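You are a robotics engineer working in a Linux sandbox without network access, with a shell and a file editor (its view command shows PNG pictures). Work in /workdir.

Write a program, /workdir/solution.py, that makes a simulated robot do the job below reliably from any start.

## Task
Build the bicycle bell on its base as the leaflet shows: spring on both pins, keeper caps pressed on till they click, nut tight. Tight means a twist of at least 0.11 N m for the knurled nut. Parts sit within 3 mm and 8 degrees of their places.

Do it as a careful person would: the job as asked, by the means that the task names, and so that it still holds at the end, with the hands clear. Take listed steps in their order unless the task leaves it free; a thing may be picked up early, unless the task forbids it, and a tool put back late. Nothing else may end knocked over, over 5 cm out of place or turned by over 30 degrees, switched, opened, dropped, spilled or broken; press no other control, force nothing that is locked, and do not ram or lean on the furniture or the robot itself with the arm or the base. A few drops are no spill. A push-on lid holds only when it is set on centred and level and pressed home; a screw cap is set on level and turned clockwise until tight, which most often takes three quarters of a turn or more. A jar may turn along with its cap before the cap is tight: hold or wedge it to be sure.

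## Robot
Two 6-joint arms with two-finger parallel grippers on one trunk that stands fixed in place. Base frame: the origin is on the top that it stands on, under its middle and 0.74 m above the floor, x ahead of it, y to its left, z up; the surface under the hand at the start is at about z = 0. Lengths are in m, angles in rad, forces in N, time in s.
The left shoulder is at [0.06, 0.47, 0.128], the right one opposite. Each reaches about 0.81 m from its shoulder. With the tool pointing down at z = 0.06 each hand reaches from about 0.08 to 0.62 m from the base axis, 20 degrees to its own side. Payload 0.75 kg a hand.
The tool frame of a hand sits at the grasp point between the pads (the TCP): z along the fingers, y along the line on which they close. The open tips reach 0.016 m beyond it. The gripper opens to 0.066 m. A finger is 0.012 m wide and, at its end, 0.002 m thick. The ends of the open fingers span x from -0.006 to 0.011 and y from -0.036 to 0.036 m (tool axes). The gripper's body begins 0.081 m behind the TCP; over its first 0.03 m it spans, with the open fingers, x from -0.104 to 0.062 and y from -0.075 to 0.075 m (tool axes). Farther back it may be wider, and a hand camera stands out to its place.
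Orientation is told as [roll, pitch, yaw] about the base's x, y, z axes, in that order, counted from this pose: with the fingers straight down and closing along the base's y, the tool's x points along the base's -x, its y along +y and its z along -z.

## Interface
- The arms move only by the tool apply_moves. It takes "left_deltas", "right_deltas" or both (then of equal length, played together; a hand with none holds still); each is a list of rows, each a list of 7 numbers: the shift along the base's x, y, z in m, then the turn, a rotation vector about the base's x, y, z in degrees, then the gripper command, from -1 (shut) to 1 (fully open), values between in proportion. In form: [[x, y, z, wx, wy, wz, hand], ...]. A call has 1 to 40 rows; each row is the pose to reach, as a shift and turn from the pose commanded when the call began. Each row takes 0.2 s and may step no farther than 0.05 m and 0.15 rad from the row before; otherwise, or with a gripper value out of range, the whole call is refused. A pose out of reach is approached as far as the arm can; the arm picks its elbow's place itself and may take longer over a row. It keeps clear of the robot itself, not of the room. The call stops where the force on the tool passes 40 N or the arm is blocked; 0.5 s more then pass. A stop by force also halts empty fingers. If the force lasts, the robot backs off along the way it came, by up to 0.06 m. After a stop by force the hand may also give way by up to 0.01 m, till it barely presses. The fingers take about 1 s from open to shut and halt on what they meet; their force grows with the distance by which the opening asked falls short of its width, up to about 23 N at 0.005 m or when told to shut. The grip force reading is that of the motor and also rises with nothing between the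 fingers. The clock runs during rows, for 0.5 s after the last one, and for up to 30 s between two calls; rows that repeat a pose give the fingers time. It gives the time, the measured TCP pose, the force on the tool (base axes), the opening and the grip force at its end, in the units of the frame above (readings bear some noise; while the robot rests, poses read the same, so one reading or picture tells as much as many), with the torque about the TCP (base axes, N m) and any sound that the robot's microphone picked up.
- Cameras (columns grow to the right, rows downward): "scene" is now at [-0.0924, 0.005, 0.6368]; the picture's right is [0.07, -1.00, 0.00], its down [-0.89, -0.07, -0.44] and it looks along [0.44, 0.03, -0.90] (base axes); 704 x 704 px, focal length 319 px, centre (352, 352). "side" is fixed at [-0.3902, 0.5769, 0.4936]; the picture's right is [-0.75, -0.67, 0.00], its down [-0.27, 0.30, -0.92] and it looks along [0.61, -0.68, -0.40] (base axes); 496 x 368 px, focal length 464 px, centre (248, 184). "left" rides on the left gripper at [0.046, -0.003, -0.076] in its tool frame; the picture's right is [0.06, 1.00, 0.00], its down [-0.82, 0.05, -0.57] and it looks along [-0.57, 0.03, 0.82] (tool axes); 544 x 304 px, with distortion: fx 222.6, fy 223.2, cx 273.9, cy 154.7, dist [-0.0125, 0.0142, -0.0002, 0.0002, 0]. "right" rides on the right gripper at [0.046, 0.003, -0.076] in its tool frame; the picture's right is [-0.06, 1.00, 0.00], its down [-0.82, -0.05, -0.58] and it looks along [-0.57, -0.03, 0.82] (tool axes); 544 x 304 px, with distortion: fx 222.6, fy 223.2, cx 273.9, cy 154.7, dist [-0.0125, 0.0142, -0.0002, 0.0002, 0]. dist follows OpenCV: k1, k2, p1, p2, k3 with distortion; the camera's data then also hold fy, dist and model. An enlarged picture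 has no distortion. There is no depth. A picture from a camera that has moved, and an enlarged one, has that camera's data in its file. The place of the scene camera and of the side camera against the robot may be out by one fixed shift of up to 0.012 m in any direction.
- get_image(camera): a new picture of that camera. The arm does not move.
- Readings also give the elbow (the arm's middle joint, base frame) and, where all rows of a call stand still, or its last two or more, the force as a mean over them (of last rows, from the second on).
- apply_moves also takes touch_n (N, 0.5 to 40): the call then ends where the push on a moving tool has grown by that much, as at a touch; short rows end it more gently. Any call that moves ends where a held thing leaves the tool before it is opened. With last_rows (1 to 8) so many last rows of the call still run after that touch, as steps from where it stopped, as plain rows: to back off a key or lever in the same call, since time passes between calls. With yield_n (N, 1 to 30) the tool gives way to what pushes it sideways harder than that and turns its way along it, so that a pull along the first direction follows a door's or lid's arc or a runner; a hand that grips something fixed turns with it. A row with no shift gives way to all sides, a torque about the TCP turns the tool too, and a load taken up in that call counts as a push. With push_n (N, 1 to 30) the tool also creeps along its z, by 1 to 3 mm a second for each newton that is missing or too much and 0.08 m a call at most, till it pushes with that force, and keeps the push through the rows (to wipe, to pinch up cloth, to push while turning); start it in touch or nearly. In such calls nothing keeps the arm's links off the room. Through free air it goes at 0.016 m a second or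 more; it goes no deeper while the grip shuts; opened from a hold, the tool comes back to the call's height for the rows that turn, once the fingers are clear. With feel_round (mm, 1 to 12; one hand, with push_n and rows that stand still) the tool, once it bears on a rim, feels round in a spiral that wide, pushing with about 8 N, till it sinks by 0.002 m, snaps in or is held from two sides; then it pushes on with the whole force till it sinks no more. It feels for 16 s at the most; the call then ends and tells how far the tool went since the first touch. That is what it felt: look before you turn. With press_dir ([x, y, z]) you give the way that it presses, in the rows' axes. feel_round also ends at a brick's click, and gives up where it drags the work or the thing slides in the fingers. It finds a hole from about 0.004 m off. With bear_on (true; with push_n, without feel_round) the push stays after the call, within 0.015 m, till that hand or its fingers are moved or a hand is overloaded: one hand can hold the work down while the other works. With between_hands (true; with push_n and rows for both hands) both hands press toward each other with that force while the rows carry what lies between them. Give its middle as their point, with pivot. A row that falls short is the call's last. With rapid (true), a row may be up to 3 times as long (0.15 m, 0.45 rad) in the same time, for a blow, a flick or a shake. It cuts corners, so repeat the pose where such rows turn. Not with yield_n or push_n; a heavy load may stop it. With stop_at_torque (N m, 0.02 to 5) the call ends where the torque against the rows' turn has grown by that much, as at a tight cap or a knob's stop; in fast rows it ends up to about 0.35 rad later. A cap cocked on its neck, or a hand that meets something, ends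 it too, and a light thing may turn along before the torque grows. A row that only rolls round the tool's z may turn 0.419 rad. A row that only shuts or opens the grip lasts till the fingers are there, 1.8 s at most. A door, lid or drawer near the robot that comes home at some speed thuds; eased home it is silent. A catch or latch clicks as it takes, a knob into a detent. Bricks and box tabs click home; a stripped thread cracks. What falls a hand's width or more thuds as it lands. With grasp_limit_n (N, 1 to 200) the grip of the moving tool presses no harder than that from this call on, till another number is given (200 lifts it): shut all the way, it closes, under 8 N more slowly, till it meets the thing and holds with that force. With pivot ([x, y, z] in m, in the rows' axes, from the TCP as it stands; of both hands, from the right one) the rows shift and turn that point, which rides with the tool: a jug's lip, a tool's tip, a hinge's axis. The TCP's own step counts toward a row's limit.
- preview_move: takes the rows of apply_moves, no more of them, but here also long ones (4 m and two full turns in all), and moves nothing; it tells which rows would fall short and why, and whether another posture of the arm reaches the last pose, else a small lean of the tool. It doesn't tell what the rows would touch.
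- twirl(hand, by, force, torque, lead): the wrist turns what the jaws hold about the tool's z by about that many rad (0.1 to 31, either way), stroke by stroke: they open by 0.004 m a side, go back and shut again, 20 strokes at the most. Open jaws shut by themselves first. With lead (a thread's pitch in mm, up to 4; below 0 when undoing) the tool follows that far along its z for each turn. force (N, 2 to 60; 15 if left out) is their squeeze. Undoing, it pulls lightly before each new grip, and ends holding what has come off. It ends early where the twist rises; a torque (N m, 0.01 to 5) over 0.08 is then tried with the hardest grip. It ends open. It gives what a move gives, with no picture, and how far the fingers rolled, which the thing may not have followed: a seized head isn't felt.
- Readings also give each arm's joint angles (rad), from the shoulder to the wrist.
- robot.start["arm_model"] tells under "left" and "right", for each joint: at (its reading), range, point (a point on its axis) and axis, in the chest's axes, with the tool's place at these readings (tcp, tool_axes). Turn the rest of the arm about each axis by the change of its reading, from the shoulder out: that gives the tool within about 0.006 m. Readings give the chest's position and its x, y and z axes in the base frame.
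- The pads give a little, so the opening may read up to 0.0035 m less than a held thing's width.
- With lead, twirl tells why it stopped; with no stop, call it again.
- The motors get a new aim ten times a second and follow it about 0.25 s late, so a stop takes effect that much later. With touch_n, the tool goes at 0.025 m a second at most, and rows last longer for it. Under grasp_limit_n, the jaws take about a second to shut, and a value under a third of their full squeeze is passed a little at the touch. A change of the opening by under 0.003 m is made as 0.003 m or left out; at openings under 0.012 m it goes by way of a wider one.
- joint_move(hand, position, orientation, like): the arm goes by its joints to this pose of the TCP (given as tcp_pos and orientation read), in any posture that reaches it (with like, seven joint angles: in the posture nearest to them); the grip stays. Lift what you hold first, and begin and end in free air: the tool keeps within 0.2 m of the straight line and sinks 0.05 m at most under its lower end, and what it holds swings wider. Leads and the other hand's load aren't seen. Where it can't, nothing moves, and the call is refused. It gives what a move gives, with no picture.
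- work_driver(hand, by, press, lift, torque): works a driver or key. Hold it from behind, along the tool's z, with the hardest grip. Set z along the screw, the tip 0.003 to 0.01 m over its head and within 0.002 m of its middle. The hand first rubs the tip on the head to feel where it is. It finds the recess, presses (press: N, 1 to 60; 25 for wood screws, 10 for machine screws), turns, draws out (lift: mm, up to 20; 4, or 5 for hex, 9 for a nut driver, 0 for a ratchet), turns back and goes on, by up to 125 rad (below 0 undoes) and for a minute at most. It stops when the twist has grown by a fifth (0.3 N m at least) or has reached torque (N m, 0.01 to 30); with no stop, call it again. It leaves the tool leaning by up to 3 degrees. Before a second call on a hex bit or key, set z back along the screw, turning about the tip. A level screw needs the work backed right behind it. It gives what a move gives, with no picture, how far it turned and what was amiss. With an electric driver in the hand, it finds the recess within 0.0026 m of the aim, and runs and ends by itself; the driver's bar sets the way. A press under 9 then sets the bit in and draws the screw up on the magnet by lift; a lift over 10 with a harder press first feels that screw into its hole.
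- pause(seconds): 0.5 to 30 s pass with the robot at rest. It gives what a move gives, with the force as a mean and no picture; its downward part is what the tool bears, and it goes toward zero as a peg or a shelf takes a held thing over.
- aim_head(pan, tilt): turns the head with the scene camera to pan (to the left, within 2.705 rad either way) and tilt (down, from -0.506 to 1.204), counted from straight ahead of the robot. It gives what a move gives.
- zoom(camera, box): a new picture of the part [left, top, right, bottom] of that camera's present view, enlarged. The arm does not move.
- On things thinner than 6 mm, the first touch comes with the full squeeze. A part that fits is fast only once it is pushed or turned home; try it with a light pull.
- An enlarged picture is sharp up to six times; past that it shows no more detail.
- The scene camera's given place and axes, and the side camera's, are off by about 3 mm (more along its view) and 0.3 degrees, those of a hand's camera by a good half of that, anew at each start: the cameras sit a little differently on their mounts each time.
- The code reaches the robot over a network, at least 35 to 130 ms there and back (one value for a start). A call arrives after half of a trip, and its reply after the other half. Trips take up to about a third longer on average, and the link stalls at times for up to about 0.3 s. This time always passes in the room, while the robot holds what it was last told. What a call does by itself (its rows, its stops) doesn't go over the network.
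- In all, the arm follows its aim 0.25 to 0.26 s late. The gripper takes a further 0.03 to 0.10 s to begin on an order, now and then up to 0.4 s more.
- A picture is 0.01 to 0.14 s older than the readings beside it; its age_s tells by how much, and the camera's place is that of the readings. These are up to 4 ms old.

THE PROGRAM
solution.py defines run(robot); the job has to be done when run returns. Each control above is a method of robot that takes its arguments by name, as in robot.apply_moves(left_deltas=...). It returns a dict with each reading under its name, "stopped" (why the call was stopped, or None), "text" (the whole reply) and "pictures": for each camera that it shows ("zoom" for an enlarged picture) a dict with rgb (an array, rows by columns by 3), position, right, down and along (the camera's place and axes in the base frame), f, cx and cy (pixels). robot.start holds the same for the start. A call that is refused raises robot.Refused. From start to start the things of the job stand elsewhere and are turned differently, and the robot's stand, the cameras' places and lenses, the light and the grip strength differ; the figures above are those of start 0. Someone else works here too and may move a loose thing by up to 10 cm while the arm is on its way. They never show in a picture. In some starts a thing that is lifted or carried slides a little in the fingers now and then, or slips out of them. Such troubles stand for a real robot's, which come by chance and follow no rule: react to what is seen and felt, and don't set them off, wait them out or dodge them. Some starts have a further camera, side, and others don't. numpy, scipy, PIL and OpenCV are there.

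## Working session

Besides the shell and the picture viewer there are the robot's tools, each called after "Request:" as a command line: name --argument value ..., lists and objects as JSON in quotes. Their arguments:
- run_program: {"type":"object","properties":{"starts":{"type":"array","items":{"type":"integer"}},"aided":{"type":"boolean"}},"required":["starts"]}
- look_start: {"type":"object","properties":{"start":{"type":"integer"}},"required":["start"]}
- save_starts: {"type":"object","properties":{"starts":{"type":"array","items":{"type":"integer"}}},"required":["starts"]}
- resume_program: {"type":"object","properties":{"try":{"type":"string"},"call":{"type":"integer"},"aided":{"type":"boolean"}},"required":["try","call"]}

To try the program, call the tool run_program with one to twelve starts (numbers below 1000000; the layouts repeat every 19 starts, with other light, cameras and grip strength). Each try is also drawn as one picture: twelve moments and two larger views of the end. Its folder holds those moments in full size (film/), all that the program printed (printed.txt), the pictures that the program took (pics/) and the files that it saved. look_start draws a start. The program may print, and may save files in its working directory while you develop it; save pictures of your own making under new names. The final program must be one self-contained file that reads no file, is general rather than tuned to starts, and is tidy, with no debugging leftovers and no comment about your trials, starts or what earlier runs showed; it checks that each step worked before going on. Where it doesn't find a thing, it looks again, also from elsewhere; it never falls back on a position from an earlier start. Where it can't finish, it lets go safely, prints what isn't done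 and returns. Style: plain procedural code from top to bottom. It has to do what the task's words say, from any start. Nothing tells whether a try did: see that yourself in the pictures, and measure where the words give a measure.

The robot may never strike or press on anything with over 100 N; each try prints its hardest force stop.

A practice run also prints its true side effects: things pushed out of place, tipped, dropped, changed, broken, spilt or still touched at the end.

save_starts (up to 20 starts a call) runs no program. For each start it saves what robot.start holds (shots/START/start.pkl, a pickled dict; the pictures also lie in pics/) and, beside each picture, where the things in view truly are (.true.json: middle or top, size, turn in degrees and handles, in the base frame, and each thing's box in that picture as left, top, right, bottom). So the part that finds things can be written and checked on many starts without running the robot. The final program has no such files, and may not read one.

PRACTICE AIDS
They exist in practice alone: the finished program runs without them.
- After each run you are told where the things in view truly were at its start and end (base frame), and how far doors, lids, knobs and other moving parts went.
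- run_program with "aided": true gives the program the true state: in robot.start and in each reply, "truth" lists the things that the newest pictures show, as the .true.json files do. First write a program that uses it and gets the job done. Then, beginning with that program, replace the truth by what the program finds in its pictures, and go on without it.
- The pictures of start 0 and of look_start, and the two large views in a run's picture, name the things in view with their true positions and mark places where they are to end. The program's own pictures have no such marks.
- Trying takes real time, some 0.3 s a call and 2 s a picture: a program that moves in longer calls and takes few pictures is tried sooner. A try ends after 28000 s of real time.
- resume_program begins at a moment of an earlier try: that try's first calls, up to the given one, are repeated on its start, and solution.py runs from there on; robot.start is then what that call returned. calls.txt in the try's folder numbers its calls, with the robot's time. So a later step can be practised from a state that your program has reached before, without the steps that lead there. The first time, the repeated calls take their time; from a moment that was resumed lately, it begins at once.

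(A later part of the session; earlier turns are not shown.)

```bash
cd /workdir; cat src/00_head.py src/10_geom.py src/20_shapes.py
```

```text
import itertools
import math

import cv2
import numpy as np
from scipy.spatial import ConvexHull
from scipy.spatial.transform import Rotation

MM = 0.001



class Mishap(Exception):
    """A step did not work."""


def require(condition, complaint):
    if not condition:
        raise Mishap(complaint)

# ---------------------------------------------------------------- poses

def turn(vector):
    """Rotation matrix of a rotation vector."""
    return cv2.Rodrigues(np.asarray(vector, float))[0]


def turn_of(matrix):
    """Rotation vector of a rotation matrix."""
    return Rotation.from_matrix(matrix[:3, :3]).as_rotvec()


def pose(position=(0, 0, 0), rotation=None):
    result = np.eye(4)
    result[:3, 3] = position
    if rotation is not None:
        result[:3, :3] = rotation
    return result


def spun(x=0.0, y=0.0, z=0.0):
    """Pose that only turns, by a rotation vector in degrees."""
    return pose(rotation=turn(np.radians([x, y, z])))


def inverse(frame):
    return pose(-frame[:3, :3].T @ frame[:3, 3], frame[:3, :3].T)


def carry(frame, points):
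    return np.asarray(points) @ frame[:3, :3].T + frame[:3, 3]


def shifted(frame, shift):
    return pose(frame[:3, 3] + shift, frame[:3, :3])


def nudged(frame, step):
    """The frame shifted and turned about its own origin, in the outer axes."""
    return pose(frame[:3, 3] + step[:3], turn(step[3:]) @ frame[:3, :3])


def gap(start, end):
    """The step with which nudged() takes start to end."""
    return np.r_[end[:3, 3] - start[:3, 3], turn_of(end[:3, :3] @ start[:3, :3].T)]


def norm(vector):
    return float(np.linalg.norm(vector))


def unit(vectors):
    return vectors / (np.linalg.norm(vectors, axis=-1, keepdims=True) + 1e-12)


def lean_of(frame):
    """Angle in degrees between the frame's z and straight up."""
    return math.degrees(math.acos(np.clip(frame[2, 2], -1, 1)))


def yaw_of(frame):
    return math.degrees(math.atan2(frame[1, 0] - frame[0, 1], frame[0, 0] + frame[1, 1]))


def wrapped(angle, period=360.0):
    return (angle + period / 2) % period - period / 2


# ---------------------------------------------------------------- shapes
# A shape holds points on its sharp edges (with tangents), cones and smooth hulls whose
# outlines depend on the view, and convex solids for hiding and collision. Sizes are given in mm.

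def new_shape(step=0.6):
    return dict(step=step, points=[], tangents=[], probes=[], cones=[], hulls=[], solids=[])


def add_edge(shape, points, tangents, probes):
    shape["points"].append(points * MM)
    shape["tangents"].append(unit(tangents))
    shape["probes"].append(probes * MM)


def add_solid(shape, corners):
    corners = np.asarray(corners, float) * MM
    hull, middle = ConvexHull(corners), corners.mean(0)
    radius = np.linalg.norm(corners - middle, axis=1).max()
    spacing = np.clip(radius / 10, 1.2 * MM, 10 * MM)
    skin = np.concatenate([np.linspace(corners[a], corners[b], int(norm(corners[a] - corners[b]) / spacing) + 2)
                           for face in hull.simplices for a, b in zip(face, np.roll(face, 1))])
    skin = skin[np.unique(np.round(skin / spacing), axis=0, return_index=True)[1]]
    shape["solids"].append(dict(planes=np.unique(hull.equations.round(7), axis=0), corners=corners, skin=skin,
                                middle=middle, radius=radius))


def round_points(x, y, radius, z, count, start=0.0, end=360.0):
    angles = np.radians(start + (end - start) * (np.arange(count) + 0.5) / count)
    return np.c_[x + radius * np.cos(angles), y + radius * np.sin(angles), np.full(count, z)]


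def add_circle(shape, x, y, radius, z, side=0, start=0.0, end=360.0):
    """A round edge; side is +1 for an upper edge, -1 for a lower one and 0 for a bore's mouth."""
    count = max(12, int(math.radians(end - start) * round(radius) / shape["step"]))
    points = round_points(x, y, radius, z, count, start, end)
    outward = unit(points - [x, y, z])
    probes = points + 0.2 * (outward - [0, 0, side]) if side else points + [0, 0, 1e3]
    add_edge(shape, points, np.cross([0, 0, 1], outward), probes)


def add_line(shape, start, end, probe=(0, 0, 1e3)):
    start, end = np.asarray(start, float), np.asarray(end, float)
    count = max(1, int(round(norm(end - start)) / shape["step"]))
    points = start + (end - start) * ((np.arange(count) + 0.5) / count)[:, None]
    add_edge(shape, points, np.tile(end - start, (count, 1)), points + probe)


def add_lathe(shape, x, y, profile):
    """A turned body; the profile lists (radius, height) from the bottom up."""
    for index, (radius, z) in enumerate(profile):
        rises = index + 1 < len(profile) and profile[index + 1][1] > z
        add_circle(shape, x, y, radius, z, -1 if rises else 1)
        if rises:
            upper, top = profile[index + 1]
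            shape["cones"].append((np.eye(3), *np.array([x, y, radius, z, upper, top]) * MM))
            add_solid(shape, np.r_[round_points(x, y, radius, z, 16), round_points(x, y, upper, top, 16)])


def add_tube(shape, radius, start, end, z):
    """A cylinder that lies along x."""
    axes = np.array([[0, 1, 0], [0, 0, 1], [1, 0, 0]], float)
    shape["cones"].append((axes, *np.array([0, z, radius, start, radius, end]) * MM))
    add_solid(shape, np.r_[round_points(0, z, radius, start, 12), round_points(0, z, radius, end, 12)] @ axes)


def add_prism(shape, outline, bottom, top, solid=True, posts=True):
    """An upright prism over a counter-clockwise outline."""
    outline = np.asarray(outline, float)
    for here, there in zip(outline, np.roll(outline, -1, 0)):
        outward = 0.2 * unit(np.array([there[1] - here[1], here[0] - there[0]]))
        add_line(shape, [*here, top], [*there, top], [*outward, -0.2])
        add_line(shape, [*here, bottom], [*there, bottom], [*outward, 0.2])
        if posts:
            add_line(shape, [*here, bottom], [*here, top], [*outward, 0])
    if solid:
        add_solid(shape, [[*corner, z] for corner in outline for z in (bottom, top)])


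def add_smooth(shape, profile):
    """A smooth convex turned body, of which only the outline shows."""
    shape["hulls"].append(np.concatenate([round_points(0, 0, r, z, 120) for r, z in profile]) * MM)
    add_solid(shape, np.concatenate([round_points(0, 0, r - 0.2, z, 16) for r, z in profile[::2]]))


def bar(angle, near, far, half, half_far=None):
    """Outline of a bar that points away from the origin at an angle in degrees."""
    half_far = half if half_far is None else half_far
    corners = np.array([[near, -half], [far, -half_far], [far, half_far], [near, half]])
    return corners @ spun(z=angle)[:2, :2].T


def box(left, right, front, back):
    return [[left, front], [right, front], [right, back], [left, back]]


def teeth(count, root, tip, phase, foot=0.33, crest=0.12):
    offsets = np.array([-foot, -crest, crest, foot])
    angles = ((np.arange(count)[:, None] + offsets) * 2 * np.pi / count).ravel() + math.radians(phase)
    return np.tile([root, tip, tip, root], count)[:, None] * np.c_[np.cos(angles), np.sin(angles)]


def depth_in(solid, points):
    """How deep each point lies in the solid; negative outside."""
    return -(points @ solid["planes"][:, :3].T + solid["planes"][:, 3]).max(1)


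def finish(shape):
    """Joins the edge lists and drops the edges that a neighbouring solid makes flush."""
    points, tangents, probes = (np.concatenate(shape[key]) for key in ("points", "tangents", "probes"))
    keep = np.ones(len(points), bool)
    for solid in shape["solids"]:
        keep &= depth_in(solid, probes) < 0
    shape.update(points=points[keep], tangents=tangents[keep], probes=None)
    return shape


def hidden(shape, frame, eye, points, slack=0.0):
    """Which of the points the shape at this frame hides from the eye."""
    local = inverse(frame)
    eye, points = carry(local, eye), carry(local, points)
    rays = unit(eye - points)
    points = points + 0.3 * MM * rays
    result = np.zeros(len(points), bool)
    for solid in shape["solids"]:
        apart = np.linalg.norm(np.cross(solid["middle"] - points, rays), axis=1)
        near = np.flatnonzero((apart < solid["radius"] + slack) & ~result)
        if len(near):
            normals = solid["planes"][:, :3].T
            outside = points[near] @ normals + solid["planes"][:, 3] + 0.04 * MM - slack
            rates = rays[near] @ normals
            reach = -outside / np.where(np.abs(rates) < 1e-9, 1e-9, rates)
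            enters = np.where(rates < -1e-9, reach, 0).max(1).clip(0)
            leaves = np.where(rates >= -1e-9, reach, np.inf).min(1)
            result[near] = enters < leaves
    return result


def outlines(shape, eye):
    """Points and tangents of all edges and outlines for an eye in the shape's own frame."""
    points, tangents = [shape["points"]], [shape["tangents"]]
    for axes, x, y, r0, z0, r1, z1 in shape["cones"]:
        ex, ey, ez = axes @ eye
        cosine = (r0 + (r1 - r0) * (ez - z0) / (z1 - z0)) / max(math.hypot(ex - x, ey - y), 1e-9)
        if abs(cosine) < 0.98:
            count = max(1, int(round((z1 - z0) / MM) / shape["step"]))
            for sign in (-1, 1):
                angle = math.atan2(ey - y, ex - x) + sign * math.acos(cosine)
                c, s = math.cos(angle), math.sin(angle)
                low, high = np.array([[x + r0 * c, y + r0 * s, z0], [x + r1 * c, y + r1 * s, z1]]) @ axes
                points.append(low + (high - low) * ((np.arange(count) + 0.5) / count)[:, None])
                tangents.append(np.tile(unit(high - low), (count, 1)))
    for cloud in shape["hulls"]:
        along = unit(cloud.mean(0) - eye)
        first = unit(np.cross(along, [0.31, 0.95, 0.02]))
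        angles = np.linspace(0, 2 * np.pi, 120, endpoint=False)[:, None]
        ways = np.cos(angles) * first + np.sin(angles) * np.cross(along, first)
        flat = (cloud - eye) / ((cloud - eye) @ along)[:, None]
        points.append(cloud[(flat @ ways.T).argmax(0)])
        tangents.append(np.cross(along, ways))
    return np.concatenate(points), np.concatenate(tangents)

# The bell's frame: origin in the middle of the dish's floor, x toward the stand's blue block.
DISH_HEIGHT = 78 * MM
SHOULDER_HEIGHT, POST_HEIGHT = 33 * MM, 52 * MM
LEVER_PIN, GEAR_PIN, SPRING_PIN = (-23.0, -2.0), (0.0, 20.5), (17.0, -20.0)
PIN_ON_LEVER = (7.2, -15.4)


def add_pin(shape, x, y, radius, bottom, top):
    add_lathe(shape, x, y, [(radius, bottom), (radius, top - 1.5), (radius / 2, top)])


def with_bore(shape, radius):
    """Finishes a part with a blind bore in its underside, which tells which way up it lies."""
    bore = new_shape(0.4)
    add_circle(bore, 0, 0, radius, 0)
    add_circle(shape, 0, 0, radius, 0)
    return dict(finish(shape), bore=dict(finish(bore), solids=shape["solids"]))


def add_post(shape):
    add_lathe(shape, 0, 0, [(4.5, 0), (4.5, 32.3), (4.0, 33)])
    add_lathe(shape, 0, 0, [(2.5, 33), (2.5, 50.7), (1.5, 51.9)])


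def post_shape():
    shape = new_shape(0.9)
    add_post(shape)
    return finish(shape)


def add_dish(shape):
    add_lathe(shape, 0, 0, [(37, -3), (37, 0)])
    start, end = 230.0, 545.0
    for radius, z in ((37, 4), (35.5, 4), (35.5, 0)):
        add_circle(shape, 0, 0, radius, z, 0, start, end)
    angles = np.linspace(start, end, 19)
    for first, second in zip(angles, angles[1:]):
        feet = [bar(angle, 0, radius, 0)[1] for angle in (first, second) for radius in (35.95, 37.3)]
        add_solid(shape, [[*foot, z] for foot in feet for z in (-0.5, 4)])
    for angle in (start, end):
        inner, outer = bar(angle, 35.5, 37, 0)[:2]
        add_line(shape, [*inner, 4], [*outer, 4])
        add_line(shape, [*outer, 0], [*outer, 4])
    add_post(shape)
    add_pin(shape, *LEVER_PIN, 2.0, 0, 9.2)
    add_pin(shape, *GEAR_PIN, 2.0, 0, 9.2)
    add_lathe(shape, *SPRING_PIN, [(3.6, 0), (3.6, 2.6)])
    add_pin(shape, *SPRING_PIN, 1.5, 2.6, 8.5)


def dish_shape():
    shape = new_shape(0.9)
    add_dish(shape)
    return finish(shape)


def stand_shape():
    shape = new_shape(1.5)
    add_dish(shape)
    add_tube(shape, 11, -42, 80, -16)
    add_prism(shape, box(51, 73, -17, 17), -72, -1)
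    add_prism(shape, box(23, 101, -44, 44), -78, -72)
    shape["solids"][-1]["flat"] = True
    for x, y in box(30, 94, -37, 37):
        add_lathe(shape, x, y, [(4.3, -72), (4.3, -71.5)])
    return finish(shape)


def lever_shape():
    shape = new_shape(0.6)
    add_lathe(shape, 0, 0, [(6, 0), (6, 8.5)])
    add_circle(shape, 0, 0, 2.2, 8.5)
    for angle, length in ((228.0, 35.2), (295.1, 17.0)):
        outline = bar(angle, 0, length, 3.85)
        add_prism(shape, outline, 0, 2.5, posts=False)
        add_lathe(shape, *outline[1:3].mean(0), [(3.85, 0), (3.85, 2.5)])
    add_pin(shape, *PIN_ON_LEVER, 1.5, 2.5, 8.5)
    add_prism(shape, bar(54.1, 3, 26.8, 0.8, 6.7), 0, 2.5, posts=False)
    add_prism(shape, bar(228.0, 31.7, 48.6, 2.4), 1.0, 16)
    return finish(shape)


def spring_shape():
    shape = new_shape(0.4)
    for x in (-16.6, 16.6):
        add_circle(shape, x, 0, 3.3, 0.4)
        add_circle(shape, x, 0, 2.25, 0.4)
        add_solid(shape, np.r_[round_points(x, 0, 3.3, -0.4, 12), round_points(x, 0, 3.3, 0.4, 12)])
    add_tube(shape, 2.8, -11, 11, 0)
    return dict(finish(shape), step=1.8)


def gear_shape():
    shape = new_shape(0.5)
    add_prism(shape, teeth(22, 11.43, 13.14, 0, 0.4, 0.13), 4.0, 8.5, solid=False, posts=False)
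    add_circle(shape, 0, 0, 2.2, 8.5)
    add_solid(shape, np.r_[round_points(0, 0, 12, 4.3, 22), round_points(0, 0, 12, 8.5, 22)])
    add_solid(shape, np.r_[round_points(0, 0, 5, 0, 12), round_points(0, 0, 5, 4.3, 12)])
    add_circle(shape, 0, 0, 2.2, 0)
    return finish(shape)


def rotor_shape(rings=(), caps=()):
    """The rotor, with rings and caps on the pins at the given x. Its rings are loose, so they only hide things."""
    shape = new_shape(0.6)
    add_solid(shape, np.r_[round_points(0, 0, 7.3, 0, 12), round_points(0, 0, 7.3, 9, 12)])
    add_lathe(shape, 0, 0, [(7, 9), (7, 26)])
    add_circle(shape, 0, 0, 4.8, 26)
    add_prism(shape, bar(0, -21, 21, 4), 10.5, 13.5, posts=False)
    for x in (-21, 21):
        add_lathe(shape, x, 0, [(7.5, 10.5), (7.5, 13.5)])
        if x in rings:
            add_solid(shape, np.r_[round_points(x, 0, 9.6, 13.3, 16), round_points(x, 0, 9.6, 16.5, 16)])
        if x in caps:
            add_lathe(shape, x, 0, [(6, 17.5), (6, 24.5), (5, 25.5)])
        else:
            add_lathe(shape, x, 0, [(2.7, 16.5 if x in rings else 13.5), (2.7, 17.5)])
            add_pin(shape, x, 0, 2.0, 17.5, 23)
    return finish(shape)


def ring_shape():
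    shape = new_shape(0.5)
    add_lathe(shape, 0, 0, [(9, 0.3), (9, 2.7), (8.7, 3)])
    add_circle(shape, 0, 0, 3.5, 3)
    return finish(shape)


def cap_shape():
    shape = new_shape(0.4)
    add_lathe(shape, 0, 0, [(6, 0), (6, 7), (5, 8)])
    return with_bore(shape, 2.2)


def dome_shape():
    shape = new_shape(0.8)
    add_smooth(shape, [(40, 0)] + [(40 * math.cos(a), 3 + 23 * math.sin(a))
                                   for a in np.radians([0, 10, 20, 30, 40, 50, 60, 73])])
    add_lathe(shape, 0, 0, [(12, 25), (12, 34), (11, 35)])
    add_circle(shape, 0, 0, 2.8, 35)
    return finish(shape)


def crown_shape():
    """The top of the seated dome's knob, with the end of the post."""
    shape = new_shape(1.0)
    add_lathe(shape, 0, 0, [(12, 33), (12, 34), (11, 35)])
    shape["points"], shape["tangents"], shape["probes"] = (shape[key][1:] for key in ("points", "tangents", "probes"))
    shape["step"] = 0.25
    add_circle(shape, 0, 0, 2.8, 35)
    add_lathe(shape, 0, 0, [(2.5, 35), (2.5, 40.7), (1.5, 41.9)])
    return finish(shape)


def nut_shape():
    shape = new_shape(0.5)
    add_lathe(shape, 0, 0, [(8, 0), (8, 9)])
    add_smooth(shape, [(7.3 * math.cos(a), 9 + 4.8 * math.sin(a)) for a in np.radians([0, 15, 30, 45, 60, 75, 88])])
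    return with_bore(shape, 2.6)


def finger_corners(opening, side, back):
    """The corners of a finger's cross-section so many mm behind its tip, in the grip frame."""
    inner, outer = opening / MM / 2 + 0.1 * back, opening / MM / 2 + 1.75 + 0.42 * back
    near, far = 4.92 + 0.21 * back, -4.92 - 0.37 * back
    return np.array([[x, side * y, -back] for x, y in ((near, inner), (near, outer), (far, outer), (far, inner))])


def fingers_shape(opening):
    """Both fingers in the grip frame: the tool's axes, with the origin midway between the tips."""
    shape = new_shape(0.7)
    for side in (-1, 1):
        tip, middle = finger_corners(opening, side, 0), finger_corners(opening, side, 26)
        for index in range(4):
            add_line(shape, tip[index], tip[index - 1])
            add_line(shape, tip[index], middle[index])
        add_solid(shape, np.r_[tip, finger_corners(opening, side, 70)])
    return finish(shape)



BOARD_TOP = 14 * MM


def board_shape(pegs, marks):
    """A board with its pegs (x, y, radius, top) and the four places that stand out on it."""
    shape = new_shape(3.0)
    add_prism(shape, box(-105, 105, -95, 95), 0, BOARD_TOP / MM, posts=False)
    shape["solids"][-1]["flat"] = True
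    for x, y, radius, top in pegs:
        add_lathe(shape, x, y, [(radius, BOARD_TOP / MM), (radius, top)])
    shape["marks"] = np.array(marks) * MM
    return finish(shape)


def gear_board_shape():
    rests = [(x, 45, 2.0, 22) for x in range(38, 63, 4)]
    pegs = [(-40, 45, 8.5, 23), (-57, 26, 4.5, 23), (-55, -50, 8, 23), (35, -50, 9, 19), (35, -50, 4, 32)]
    return board_shape(pegs + rests, [(-50, 34), (50, 45), (-55, -50), (35, -50)])


def dome_board_shape():
    pegs = [(-70, -55, 7.5, 23), (-15, -55, 7.5, 23), (35, -55, 5, 20), (80, -55, 5, 20)]
    return board_shape(pegs, [peg[:2] for peg in pegs])


def leaflet_shape():
    """A wedge, with the origin in the middle of its front foot and x pointing into it."""
    shape = new_shape(10)
    add_line(shape, [0, -210, 1], [0, 210, 1])
    add_solid(shape, [[x, y, z] for x, z in ((0, 0), (195, 0), (195, 270), (180, 270)) for y in (-210, 210)])
    return finish(shape)


def new_part(kind, shape, colour, width, band, floor, entry, period=0.0, **more):
    """A part and its way of being held (all in mm).

    The fingers close on the width around the height band, with their tips no lower than floor.
    Its bore meets the pin at the height entry above its seat. It looks the same after a turn by period,
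    which is 0 if it is round. Its seat lies on its host, or else in the dish; rest is its place on a board.
    It is let go at the height drop above its seat, or up to slack higher."""
    corners = np.concatenate([solid["corners"] for solid in shape["solids"]])
    middle = (corners.min(0) + corners.max(0)) / 2
    return {"kind": kind, "name": kind, "shape": shape, "colour": colour, "width": width * MM, "band": band * MM,
            "floor": floor * MM, "entry": entry * MM, "period": period, "corners": corners, "middle": middle,
            "radius": np.linalg.norm(corners - middle, axis=1).max(),
            "host": None, "rest": None, "drop": 0.4 * MM, "slack": 2.5 * MM, "squeeze": 200,
            "frame": None, "sure": False, "built": False, "fast": False, "decoys": [], **more}


def parts_in_order():
    """The parts in the order of the leaflet."""
    lever = new_part("lever", lever_shape(), "red", 12, 6.3, 3.4, 9.2, 360, seat=(*LEVER_PIN, 0), rest=(0, -40, 45, 23),
                     slack=4 * MM)
    spring = new_part("spring", spring_shape(), "grey", 39.8, 0, -1.8, 5.4, 180, host=lever, rest=(0, 50, 45, 25),
                      drop=2.6 * MM, squeeze=6)
    gear = new_part("gear", gear_shape(), "grey", 25.5, 6.3, 3.6, 9.2, 360 / 22, seat=(*GEAR_PIN, 0), rest=(0, -55, -50, 23),
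                    slack=4 * MM)
    rotor = new_part("rotor", rotor_shape(), "blue", 14, 21, 15.5, 52, 180, seat=(0, 0, 0), slack=0.012)
    rings = [new_part("ring", ring_shape(), "grey", 18, 1.5, -1.5, 9.5, name=name + " ring", host=rotor,
                      seat=(x, 0, 13.5), rest=(1, peg, -55, 23)) for name, x, peg in (("first", -21, -70), ("second", 21, -15))]
    caps = [new_part("cap", cap_shape(), "grey", 12, 4.5, 2.0, 5.5, name=name + " cap", host=rotor,
                     seat=(x, 0, 17.5), rest=(1, peg, -55, 20)) for name, x, peg in (("first", -21, 35), ("second", 21, 80))]
    dome = new_part("dome", dome_shape(), "gold", 24, 30.5, 27, 17, seat=(0, 0, 10), slack=6 * MM)
    nut = new_part("nut", nut_shape(), "grey", 16, 5, 1.5, 7, host=dome, seat=(0, 0, 35), drop=4.8 * MM)
    return [lever, spring, gear, rotor, *rings, *caps, dome, nut]
```

```bash
cd /workdir; cat src/30_fit.py
```

```text
# ---------------------------------------------------------------- fitting shapes to pictures

def prepared(picture):
    """Adds the camera's pose and the colour gradients to a picture."""
    axes = np.array([picture["right"], picture["down"], picture["along"]]).T
    view = dict(picture, frame=pose(picture["position"], Rotation.from_matrix(axes).as_matrix()))
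    smooth = cv2.GaussianBlur(picture["rgb"].astype(np.float32), (0, 0), 0.9)
    gain = 1.0 / (cv2.blur(smooth.mean(2), (9, 9)) + 60.0)[..., None]
    view["smooth"] = smooth
    view["gx"] = cv2.Sobel(smooth, cv2.CV_32F, 1, 0, scale=0.125) * gain
    view["gy"] = cv2.Sobel(smooth, cv2.CV_32F, 0, 1, scale=0.125) * gain
    view["grain"] = max(0.003, float(np.median(np.sqrt((view["gx"][::3, ::3] ** 2).sum(2)))))
    return view


def project(view, points):
    local = carry(inverse(view["frame"]), points)
    return local[..., :2] / local[..., 2:].clip(1e-3) * view["f"] + [view["cx"], view["cy"]] - 0.5


def sight(view, pixels):
    """Directions of the lines of sight through pixels."""
    flat = (np.asarray(pixels, float) + 0.5 - [view["cx"], view["cy"]]) / view["f"]
    return unit(np.concatenate([flat, np.ones_like(flat[..., :1])], -1) @ view["frame"][:3, :3].T)


def at_height(view, pixels, height):
    rays, eye = sight(view, pixels), view["frame"][:3, 3]
    return eye + rays * (height - eye[2]) / rays[..., 2:]


def seen_edges(shape, frame, view, covers=(), border=2):
    """The shape's edge points that show in a view: their numbers, places, pixels and normals."""
    eye = view["frame"][:3, 3]
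    points, tangents = outlines(shape, carry(inverse(frame), eye))
    points, tangents = carry(frame, points), tangents @ frame[:3, :3].T
    pixels = project(view, points)
    ways = project(view, points + 0.1 * MM * tangents) - pixels
    height, width = view["rgb"].shape[:2]
    lengths = np.linalg.norm(ways, axis=1) * np.linalg.norm(points - eye, axis=1) / (0.1 * MM * view["f"])
    keep = np.flatnonzero((pixels > border).all(1) & (pixels < [width - 1 - border, height - 1 - border]).all(1)
                          & (lengths > 0.3))
    keep = keep[~hidden(shape, frame, eye, points[keep])]
    for cover, place, slack in covers:
        keep = keep[~hidden(cover, place, eye, points[keep], slack)]
    return keep, points[keep], pixels[keep], unit(ways[keep]) @ [[0, 1], [-1, 0]]


def edge_peaks(view, pixels, normals, reach):
    """Offsets and strengths (0 to 1) of the picture's edges along each normal."""
    steps = np.arange(-reach - 1, reach + 2, dtype=np.float32)
    ways = normals @ [[0, -1], [1, 0]]
    spots = (pixels[:, None] + steps[None, :, None] * normals[:, None]).astype(np.float32)
    gx = gy = 0
    for slide in (-1.5, 0.0, 1.5):
        grid = spots + (slide * ways[:, None]).astype(np.float32)
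        gx = gx + cv2.remap(view["gx"], grid, None, cv2.INTER_LINEAR) / 3
        gy = gy + cv2.remap(view["gy"], grid, None, cv2.INTER_LINEAR) / 3
    across = np.linalg.norm(gx * normals[:, None, :1] + gy * normals[:, None, 1:], axis=2)
    along = np.linalg.norm(gx * ways[:, None, :1] + gy * ways[:, None, 1:], axis=2)
    before, here, after = across[:, :-2], across[:, 1:-1], across[:, 2:]
    offsets = steps[1:-1] + 0.5 * (before - after) / np.minimum(before - 2 * here + after, -1e-9)
    excess = (here - 2.0 * along[:, 1:-1] - view["grain"]).clip(0)
    peaks = (here > before) & (here >= after)
    return np.where(peaks, offsets, 0), peaks * excess / (excess + 0.012)


def edge_slopes(view, origin, points, normals):
    """How each edge moves along its normal, in pixels, when the shape is nudged."""
    local = carry(inverse(view["frame"]), points)
    slopes = np.c_[normals, -(normals * local[:, :2]).sum(1) / local[:, 2]] * view["f"] / local[:, 2:]
    slopes = slopes @ view["frame"][:3, :3].T
    return np.c_[slopes, np.cross(points - origin, slopes)]


def spread(across, up, tilt, yaw):
    """Covariance of a pose from spreads in mm and degrees."""
    return np.diag(np.r_[np.array([across, across, up]) * MM, np.radians([tilt, tilt, yaw])] ** 2)


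def refine(shape, frame, views, prior, covariance, covers=(), widths=(4.0, 2.0, 1.0, 0.7)):
    """Pulls the shape's edges onto the pictures' edges. Gives the frame, the match and its covariance."""
    stiffness = np.linalg.inv(covariance)
    match, hessian = 0.0, stiffness
    for width in widths:
        found = []
        for view in views:
            _, points, pixels, normals = seen_edges(shape, frame, view, covers)
            if len(points):
                found.append((edge_slopes(view, frame[:3, 3], points, normals),
                              *edge_peaks(view, pixels, normals, int(2.5 * width + 1.5))))
        if sum(len(item[0]) for item in found) < 12:
            return frame, 0.0, covariance
        slopes, offsets, strengths = (np.concatenate(items) for items in zip(*found))
        step, off_prior = np.zeros(6), gap(prior, frame)
        for _ in range(5):
            misses = offsets - (slopes @ step)[:, None]
            pulls = strengths * np.exp(-0.5 * (misses / width) ** 2)
            totals = pulls.sum(1)
            aims = (pulls * offsets).sum(1) / (totals + 1e-9)
            weights = totals / (totals + 0.3) * min(0.5, 100 / len(slopes)) / width ** 2
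            hessian = slopes.T @ (weights[:, None] * slopes) + stiffness
            step = np.linalg.solve(hessian, slopes.T @ (weights * aims) - stiffness @ off_prior)
        match = float(pulls.max(1).mean())
        frame = nudged(frame, step)
    return frame, match, np.linalg.inv(hessian)


def edge_maps(view):
    """For each of twelve directions, how strong an edge lies near each pixel."""
    if "maps" not in view:
        gx, gy = view["gx"], view["gy"]
        xx, xy, yy = (gx * gx).sum(2), (gx * gy).sum(2), (gy * gy).sum(2)
        view["maps"] = []
        for angle in np.arange(12) * np.pi / 12:
            c, s = math.cos(angle), math.sin(angle)
            across = (c * c * xx + 2 * c * s * xy + s * s * yy).clip(0)
            excess = (np.sqrt(across) - 1.5 * np.sqrt((xx + yy - across).clip(0)) - 1.5 * view["grain"]).clip(0)
            near = cv2.GaussianBlur(cv2.dilate(excess / (excess + 0.015), np.ones((3, 3), np.uint8)), (0, 0), 1.0)
            view["maps"].append(near - 0.6 * cv2.blur(near, (21, 21)))
    return view["maps"]


def slide(shape, frame, view, reach, covers=(), count=1):
    """Slides the shape's edges over the picture, up to reach pixels. Gives the best scores and pixel shifts."""
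    _, _, pixels, normals = seen_edges(shape, frame, view, covers, border=-reach // 2)
    if len(pixels) < 12:
        return []
    chosen = np.linspace(0, len(pixels) - 1, min(len(pixels), 300)).astype(int)
    bins = np.round(np.arctan2(normals[chosen, 1], normals[chosen, 0]) * 12 / np.pi).astype(int) % 12
    maps, (height, width) = edge_maps(view), view["rgb"].shape[:2]
    scores = np.zeros((2 * reach + 1, 2 * reach + 1), np.float32)
    for (u, v), index in zip(np.round(pixels[chosen]).astype(int) - reach, bins):
        left, top = max(u, 0), max(v, 0)
        right, bottom = min(u + 2 * reach + 1, width), min(v + 2 * reach + 1, height)
        if right > left and bottom > top:
            scores[top - v:bottom - v, left - u:right - u] += maps[index][top:bottom, left:right]
    best = []
    for _ in range(count):
        _, score, _, spot = cv2.minMaxLoc(scores)
        best.append((score / len(chosen), np.array(spot) - reach))
        cv2.circle(scores, spot, 6, -1e3, -1)
    return best


def moved_in_view(frame, view, shift, covariance):
    """The likeliest shift of the frame that moves its image by so many pixels."""
    origin = frame[:3, 3]
    start, eye = project(view, origin), view["frame"][:3, 3]
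    ray = sight(view, start + shift)
    stiffness = np.linalg.inv(covariance[:3, :3])
    return shifted(frame, eye + ray * (ray @ stiffness @ (origin - eye)) / (ray @ stiffness @ ray) - origin)


def fits_near(shape, guesses, views, covariance, reach, covers=(), tries=3):
    """The likeliest fits near the guessed frames, searched within reach (m) in the first view."""
    view, starts = views[0], []
    for guess in guesses:
        pixels = int(np.clip(reach * view["f"] / norm(guess[:3, 3] - view["frame"][:3, 3]), 3, 200))
        for score, shift in slide(shape, guess, view, pixels, covers, 2):
            starts.append((score, moved_in_view(guess, view, shift, covariance)))
    starts.sort(key=lambda item: -item[0])
    return [refine(shape, start, views, start, covariance, covers)
            for score, start in starts[:tries] if score >= 0.6 * starts[0][0]] or [(guesses[0], 0.0, covariance)]


def locate(*arguments):
    """The best of those fits: its frame, its match and its covariance."""
    return max(fits_near(*arguments), key=lambda item: item[1])
```

```bash
cd /workdir; cat src/40_arm.py src/50_clear.py
```

```text
# ---------------------------------------------------------------- moving the arms
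# Friction and gravity keep the tool some millimetres off its command. The offset is steady while
# the tool goes down, so exact places are reached from above, and each hand learns its offset on the way.

JOINTS = [0, 1, 3, 4, 5, 6]
DOWN = np.diag([-1.0, 1.0, -1.0])
UP = np.array([0.0, 0.0, 1.0])
FULL_OPENING = 0.066
JOINT_PLAY = np.array([0.0, 0.015, 0.009, 0.0, 0.004, 0.0])


def new_hand(robot, name):
    model = robot.start["arm_model"][name]
    at, points = np.array(model["at"])[JOINTS], np.array(model["point"])[JOINTS]
    upper = points[2] - points[1]
    side = 1 if name == "left" else -1
    hand = dict(
        robot=robot, name=name, side=side, grip=1.0, held=None, parked=False,
        shoulder=points[1] + robot.start["chest position"], sense=np.sign(model["axis"][0][2]),
        links=(norm(upper), norm(points[4] - points[2]), norm(model["tcp"] - points[4])),
        bend=math.atan2(np.cross(model["axis"][1], UP) @ upper, upper[2]) - at[1],
        limits=np.array(model["range"])[JOINTS],
        lead=np.zeros(6), play=np.zeros(3), waist_play=0.0025, clicked=False, match=0.0,
        lean=np.eye(3), offset=np.zeros(3), at_bell=np.zeros(3), tips=np.array([0, 0, 0.016]))
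    take_readings(hand, robot.start)
    hand["command"] = hand["read"].copy()
    return hand


def arm_pose(hand, angles):
    """The tool's pose, the elbow and the wrist at these joint angles."""
    upper, fore, tool = hand["links"]
    waist = turn([0, 0, hand["sense"] * angles[0]])
    elbow = hand["shoulder"] + upper * (waist @ turn([0, angles[1] + hand["bend"], 0]))[:, 2]
    axes = waist @ turn([0, angles[1] + angles[2], 0])
    wrist = elbow + fore * axes[:, 2]
    axes = axes @ turn([0, 0, hand["sense"] * angles[3]]) @ turn([0, angles[4], 0]) @ turn([0, 0, hand["sense"] * angles[5]])
    return pose(wrist + tool * axes[:, 2], axes), elbow, wrist


def arm_angles(hand, frame):
    """Joint angles for a tool pose; out of reach, the arm is stretched toward it."""
    upper, fore, tool = hand["links"]
    x, y, z = frame[:3, 3] - tool * frame[:3, 2] - hand["shoulder"]
    fold = math.acos(min(1.0, (x * x + y * y + z * z - upper ** 2 - fore ** 2) / (2 * upper * fore)))
    lift = math.atan2(math.hypot(x, y), z) - math.atan2(fore * math.sin(fold), upper + fore * math.cos(fold))
    waist = math.atan2(y, x)
    rest = (turn([0, 0, waist]) @ turn([0, lift + fold, 0])).T @ frame[:3, :3]
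    return np.array([hand["sense"] * waist, lift - hand["bend"], fold + hand["bend"],
                     hand["sense"] * math.atan2(rest[1, 2], rest[0, 2]), math.acos(np.clip(rest[2, 2], -1, 1)),
                     hand["sense"] * math.atan2(rest[2, 1], -rest[2, 0])])


def strain(hand, angles):
    """How awkward a posture is: 0 when easy, infinite where the arm cannot work."""
    spare = np.minimum(angles - hand["limits"][:, 0], hand["limits"][:, 1] - angles).min()
    if spare < 0.05 or angles[2] < 0.6 or angles[4] < 0.3 or abs(angles[3]) > 2.7:
        return math.inf
    return (4 * max(0, 1.05 - angles[2]) + 4 * max(0, 0.25 - spare) + 2 * max(0, 0.8 - angles[4])
            + 0.3 * abs(angles[3]) + 5 * (angles[4] < 0.4 or abs(angles[3]) > 1.5))


def take_readings(hand, reply):
    name = hand["name"]
    hand["read"] = pose(reply[name + "_tcp_pos"],
                        Rotation.from_euler("xyz", reply[name + "_orientation"]).as_matrix() @ DOWN)
    hand["opening"] = reply[name + "_gripper_width"]
    hand["reply"] = reply
    hand["clicked"] |= any("heard" in line and ("snap" in line or "click" in line) for line in reply["text"].splitlines())
    trace_reply(reply)


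def facing(hand, frame):
    """The turn of the waist toward a frame."""
    return turn(UP * math.atan2(*(frame[:3, 3] - hand["shoulder"])[1::-1]))


def true_tool(hand):
    """The tool's pose, corrected by what the hand's camera has shown."""
    waist = facing(hand, hand["read"])
    return pose(hand["read"][:3, 3] + hand["offset"], waist @ hand["lean"] @ waist.T @ hand["read"][:3, :3])


def correct(hand, seen, true):
    """Mends the hand's pose so that what its camera has shown at one frame lies at the true one."""
    tool, waist = true @ inverse(seen) @ true_tool(hand), facing(hand, hand["read"])
    hand["offset"] = tool[:3, 3] - hand["read"][:3, 3]
    hand["lean"] = waist.T @ tool[:3, :3] @ hand["read"][:3, :3].T @ waist


def grip_frame(hand):
    """The tool's axes, with the origin midway between the fingertips."""
    return true_tool(hand) @ pose(hand["tips"])


def as_read(hand, frame):
    """The tool pose that the readings show when the fingertips are at this frame."""
    tool = shifted(frame @ pose(-hand["tips"]), -hand["offset"])
    waist = facing(hand, tool)
    return pose(tool[:3, 3], waist @ hand["lean"].T @ waist.T @ tool[:3, :3])


def play(hand, steps, **options):
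    """Plays rows that are given as steps from the commanded pose. Tells whether they were in reach."""
    rows = np.c_[steps[:, :3], np.degrees(steps[:, 3:]), np.full(len(steps), hand["grip"])]
    reply = hand["robot"].apply_moves(**{hand["name"] + "_deltas": rows.tolist()}, **options)
    hand["command"], hand["parked"] = nudged(hand["command"], steps[-1]), False
    take_readings(hand, reply)
    if reply["stopped"]:
        hand["lead"] = np.zeros(6)
    elif "out of reach" not in reply["text"]:
        return True
    hand["command"], hand["play"] = nudged(hand["read"], hand["lead"]), np.zeros(3)
    require(not reply["stopped"] or "torque grew" in reply["stopped"], reply["stopped"])
    return False


def send(hand, commands, **options):
    """Plays commanded tool poses, with as many rows between them as the step limits need."""
    poses, last = [], hand["command"]
    for command in commands:
        step = gap(last, command)
        count = max(1, math.ceil(norm(step[:3]) / 0.045), math.ceil(norm(step[3:]) / 0.14))
        poses += [nudged(last, step * (index + 1) / count) for index in range(count)]
        last = command
    while poses:
        steps = np.array([gap(hand["command"], item) for item in poses[:40]])
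        count = len(steps) if np.linalg.norm(steps[:, 3:], axis=1).max() < 2.8 else 19
        if not play(hand, steps[:count], **options):
            return False
        poses = poses[count:]
    return True


def roll(hand, angle, **options):
    """Rolls the wrist alone, clockwise as seen from the arm. Tells whether it went all the way."""
    angles = np.linspace(0, angle, math.ceil(abs(angle) / 0.39) + 1)[1:, None] if angle else np.zeros((1, 1))
    return play(hand, angles * np.r_[0, 0, 0, hand["command"][:3, 2]], **options)


def anchor(hand):
    """In free air, makes the command exactly what it is thought to be."""
    angles = Rotation.from_matrix(hand["command"][:3, :3] @ DOWN).as_euler("xyz")
    take_readings(hand, hand["robot"].joint_move(hand=hand["name"], position=hand["command"][:3, 3].tolist(),
                                                 orientation=angles.tolist(), like=hand["reply"][hand["name"] + "_joint angles"]))


def set_opening(hand, opening, **options):
    hand["grip"] = float(np.clip(2 * opening / FULL_OPENING - 1, -1, 1))
    send(hand, [hand["command"]], **options)


def sink(hand, frame, point=np.zeros(3), back=UP, last=2.0 * MM, guided=False, waits=0):
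    """Brings the fingertips to a frame from the direction back, in shrinking steps, steering by the readings.

    Near the end it waits up to so many steps to get in line; where a pin guides the hand, it does not steer.
    Gives how far short a point of the grip frame ends."""
    goal = carry(frame, point)
    radius = (goal - hand["shoulder"]) * [1, 1, 0]
    across = unit(np.cross(UP, radius))
    # A stretched arm sinks by more than it is told for as long as its shoulder sticks.
    swing = arm_angles(hand, shifted(hand["read"], MM * UP))[1] - arm_angles(hand, hand["read"])[1]
    excess = float(np.clip(1 + norm(radius) * swing / MM, 1, 3))
    level, step, behind, aside = None, 0.0, 0.0, 0.0
    for _ in range(30):
        here = grip_frame(hand)
        miss, askew = goal - carry(here, point), gap(here, frame)[3:]
        height = -miss @ back
        miss = miss + height * back
        stuck = level is not None and step > 0 and level - height < 0.25 * step
        behind = 0.0 if level is None else max(0.0, behind + 0.8 * step - (level - height))
        if height < 0.4 * last:
            break
        if behind > (7 * MM if guided else 0.018) and stuck:
            send(hand, [shifted(hand["command"], behind * back)])
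            return height
        step = (height if height < 1.4 * last else max(last, min(0.35 * height, 6 * MM if guided else 1))) / excess
        if waits and height < 4.5 * MM and norm(miss) > 0.7 * MM:
            step, waits, stuck = 0.0, waits - 1, False
        if 0.5 * MM < abs(aside) < 2 * MM and not guided:
            left_over = miss @ across / aside
            hand["waist_play"] *= 0.85 if left_over < -0.6 else 1.08 if left_over > 0.8 and hand["waist_play"] < 0.003 else 1
        aside = miss @ across
        gain = 0.0 if guided else 1.0 if level is None and height > 0.016 else 0.7 if height > 8 * MM else 0.5
        askew = askew * gain * (height > 8 * MM and norm(askew) > 0.006)
        play = across * hand["waist_play"] * norm(radius) * np.clip(aside / (0.8 * MM), -1, 1) * (not guided)
        # While the elbow sticks, steering along the arm would only pile up.
        steer = gain * (0.3 * miss + 0.7 * aside * across if stuck else miss)
        shift = steer - step * back + play - hand["play"] - np.cross(askew, here[:3, :3] @ (hand["tips"] + point))
        hand["play"], level = play, height
        if not send(hand, [nudged(hand["command"], np.r_[shift, askew])] * (2 if norm(shift) > 4 * MM else 1)):
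            break
        hand["lead"] = np.clip(gap(hand["read"], shifted(hand["command"], -play)), -0.06, 0.06)
        trace('   sink %.1f' % (step * 1e3), np.array([unit(radius), across, UP]) @ (goal - carry(grip_frame(hand), point)) * 1e3, np.degrees(gap(grip_frame(hand), frame)[3:]))
    return (carry(grip_frame(hand), point) - goal) @ back


def rise(hand, distance, way=UP, share=1.0):
    """Draws the hand straight back. The joints' play is taken up first, or the tool would swing aside."""
    start, angles = grip_frame(hand), arm_angles(hand, hand["read"])
    senses = np.clip((arm_angles(hand, shifted(hand["read"], MM * way)) - angles) / (0.3 * MM), -1, 1)
    play = gap(hand["read"], arm_pose(hand, angles + 2 * JOINT_PLAY * senses)[0])
    step = share * play + np.r_[2 * MM * way, 0, 0, 0]
    for _ in range(14):
        send(hand, [nudged(hand["command"], step)] * 2)
        moved = grip_frame(hand)[:3, 3] - start[:3, 3]
        done = moved @ way
        trace('   rise', moved * 1e3, np.degrees(gap(start, grip_frame(hand))[3:]), hand['reply'][hand['name'] + '_ft_force'])
        if done > distance - 2 * MM:
            break
        step = np.r_[min(distance - done, max(3 * MM, 0.8 * done)) * way - 0.7 * (moved - done * way), 0, 0, 0]
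    hand["lead"], hand["play"] = np.clip(gap(hand["read"], hand["command"]), -0.06, 0.06), np.zeros(3)
    return done > 0.6 * distance


def vertical_force(hand):
    return hand["reply"][hand["name"] + "_ft_force"][2]


def press(hand, force):
    """Presses down ever harder, till there is a click or the force is reached, and eases off again."""
    start = hand["command"]
    for _ in range(30):
        if hand["clicked"] or vertical_force(hand) > force:
            break
        step = np.clip((force - vertical_force(hand)) * 0.4 * MM, 1.5 * MM, 3.5 * MM)
        if not send(hand, [shifted(hand["command"], -step * UP)] * 2):
            break
        trace('   press', gap(start, hand['command'])[2] * 1e3, hand['read'][:3, 3] * 1e3, hand['reply'][hand['name'] + '_ft_force'])
    send(hand, [nudged(hand["command"], gap(hand["command"], start) * share) for share in (0.3, 0.6, 1, 1)])

# ---------------------------------------------------------------- keeping clear

# Boxes in the grip frame around the rail, the hand's camera, the motor with its bracket, and the wrist.
BODY = np.array([[[-26, -77, -114], [23, 77, -86]], [[-43, -14, -114], [61, 14, -86]],
                 [[-116, -27, -154], [30, 27, -106]], [[-42, -38, -230], [36, 38, -114]]]) * MM
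BODY_CORNERS = np.array([corner for low, high in BODY for corner in itertools.product(*zip(low, high))])
ARM_RADIUS = 0.05


def robot_shape(hands):
    """The mast and the arms' feet."""
    shape = new_shape(20)
    add_lathe(shape, 0, 0, [(52, 0), (52, 42), (40, 42), (40, 100)])
    add_solid(shape, np.r_[round_points(0, 0, 25, 90, 12), round_points(-130, 0, 25, 460, 12)])
    for hand in hands:
        add_lathe(shape, *hand["shoulder"][:2] / MM, [(112, 0), (112, 20), (75, 20), (75, 160)])
    return finish(shape)


def obstacles(placed):
    """Joins shapes, given with their frames, to one set of surface points and one of solids."""
    points, planes = [], []
    for shape, frame in placed:
        for solid in shape["solids"]:
            points.append(carry(frame, solid["skin"]))
            normals = solid["planes"][:, :3] @ frame[:3, :3].T
            planes.append(np.c_[normals, solid["planes"][:, 3] - normals @ frame[:3, 3]])
    starts = np.cumsum([0] + [len(item) for item in planes[:-1]])
    return dict(points=np.concatenate(points), planes=np.concatenate(planes), starts=starts)


def room_for(blocks, points):
    """For each point, its distance from the nearest solid or from the table, rather too small than too large."""
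    beyond = points @ blocks["planes"][:, :3].T + blocks["planes"][:, 3]
    return np.minimum(np.maximum.reduceat(beyond, blocks["starts"], axis=1).min(1), points[:, 2])


def clearance(blocks, frame, opening):
    """The room around the fingers, and the room around the rest of the hand, at a grip frame."""
    local = carry(inverse(frame), blocks["points"])
    local = np.r_[local[np.linalg.norm(local + 0.1 * UP, axis=1) < 0.2], [[0, 0, 1]]]
    x, y, back = local[:, 0], np.abs(local[:, 1]) - opening / 2, -local[:, 2]
    near, far, outer = (np.interp(back, [-0.01, 0.04, 0.056], np.array(sizes) * MM)
                        for sizes in ([2.8, 13.3, 24], [1.2, 19.7, 31], [-2.4, 18.6, 27]))
    finger = np.maximum.reduce([-back, back - 0.09, 0.1 * back - y, 0.92 * (y - outer), 0.98 * (x - near), 0.94 * (-x - far)])
    body = np.linalg.norm(np.maximum(BODY[:, :1] - local, local - BODY[:, 1:]).clip(0), axis=2)
    tips = np.r_[finger_corners(opening, -1, 0), finger_corners(opening, 1, 0)] * MM
    room = room_for(blocks, carry(frame, np.r_[tips, BODY_CORNERS]))
    return min(finger.min(), room[:8].min()), min(body.min(), room[8:].min())


def arm_clearance(blocks, hand, angles):
    _, elbow, wrist = arm_pose(hand, angles)
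    return room_for(blocks, np.linspace(wrist, elbow, 6)).min() - ARM_RADIUS


def within_limits(hand, angles):
    return np.clip(angles, hand["limits"][:, 0] + 0.07, hand["limits"][:, 1] - 0.07)


def raised(hand, angles, height):
    """The posture with the tool lifted to a height, drawn in as far as the reach asks."""
    frame = arm_pose(hand, angles)[0]
    frame[2, 3] = max(frame[2, 3], height)
    while arm_angles(hand, frame)[2] < 0.6:
        frame[:2, 3] -= 0.01 * unit(frame[:2, 3] - hand["shoulder"][:2])
    return within_limits(hand, arm_angles(hand, frame))


def along_route(stops, step, eased=False):
    """Postures along straight lines between the stops, at most step (rad) apart."""
    marks = np.r_[0, np.cumsum(np.abs(np.diff(stops, axis=0)).max(1) + 1e-6)]
    shares = np.linspace(0, 1, int((1.5 if eased else 1) * marks[-1] / step) + 3)
    if eased:
        shares = shares * shares * (3 - 2 * shares)
    return np.array([np.interp(shares * marks[-1], marks, column) for column in np.transpose(stops)]).T


def travel_room(blocks, hand, angles):
    frame = arm_pose(hand, angles)[0] @ pose(hand["tips"])
    room = min(*clearance(blocks, frame, hand["opening"]), arm_clearance(blocks, hand, angles))
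    if hand["held"]:
        load = np.concatenate([solid["corners"][::3] for solid in hand["held"]["shape"]["solids"]])
        room = min(room, room_for(blocks, carry(frame @ hand["hold"], load)).min())
    return room


def travel(blocks, hand, frame):
    """Takes the fingertips to a frame in free air, by the lowest route that keeps clear."""
    start, goal = arm_angles(hand, hand["read"]), within_limits(hand, arm_angles(hand, as_read(hand, frame)))
    ends = np.array([travel_room(blocks, hand, start), travel_room(blocks, hand, goal)])
    levels = [arm_pose(hand, angles)[0][2, 3] for angles in (start, goal)]
    best = -math.inf, None
    for first, second in ((0, 0.02), (0.04, 0.04), (0.04, 0.1), (0.1, 0.04), (0.1, 0.1), (0.17, 0.1), (0.1, 0.17), (0.2, 0.2)):
        stops = [start, raised(hand, start, levels[0] + first), raised(hand, goal, levels[1] + second), goal]
        postures = along_route(stops, 0.05)
        apart = np.abs(postures[:, None] - [start, goal]).max(2)
        wanted = np.minimum((ends + 0.05 * apart).min(1) - 3 * MM, 0.04)
        score = min(travel_room(blocks, hand, angles) - room for angles, room in zip(postures, wanted))
        best = max(best, (score, stops), key=lambda item: item[0])
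        if score >= 0:
            break
    trace('  travel', hand['name'], first, second, best[0] * 1e3, ends * 1e3)
    commands, reach = [], norm(hand["read"][:2, 3] - hand["shoulder"][:2])
    postures = along_route(best[1], 0.12, eased=True)
    for share, angles in zip(np.linspace(0, 1, len(postures)), postures):
        tool = arm_pose(hand, angles)[0]
        sag = 0.085 * (norm(tool[:2, 3] - hand["shoulder"][:2]) - reach)
        lead = hand["lead"] * (1 - share * np.array([1, 1, 0, 1, 1, 1])) + [0, 0, sag, 0, 0, 0]
        commands.append(nudged(tool, lead))
    hand["lead"], hand["play"] = lead, np.zeros(3)
    return send(hand, commands[1:] + commands[-1:])


def park(blocks, hand):
    if not hand["parked"]:
        travel(blocks, hand, pose([*hand["shoulder"][:2] + [0.2, 0], 0.23], DOWN))
        hand["parked"] = True
```

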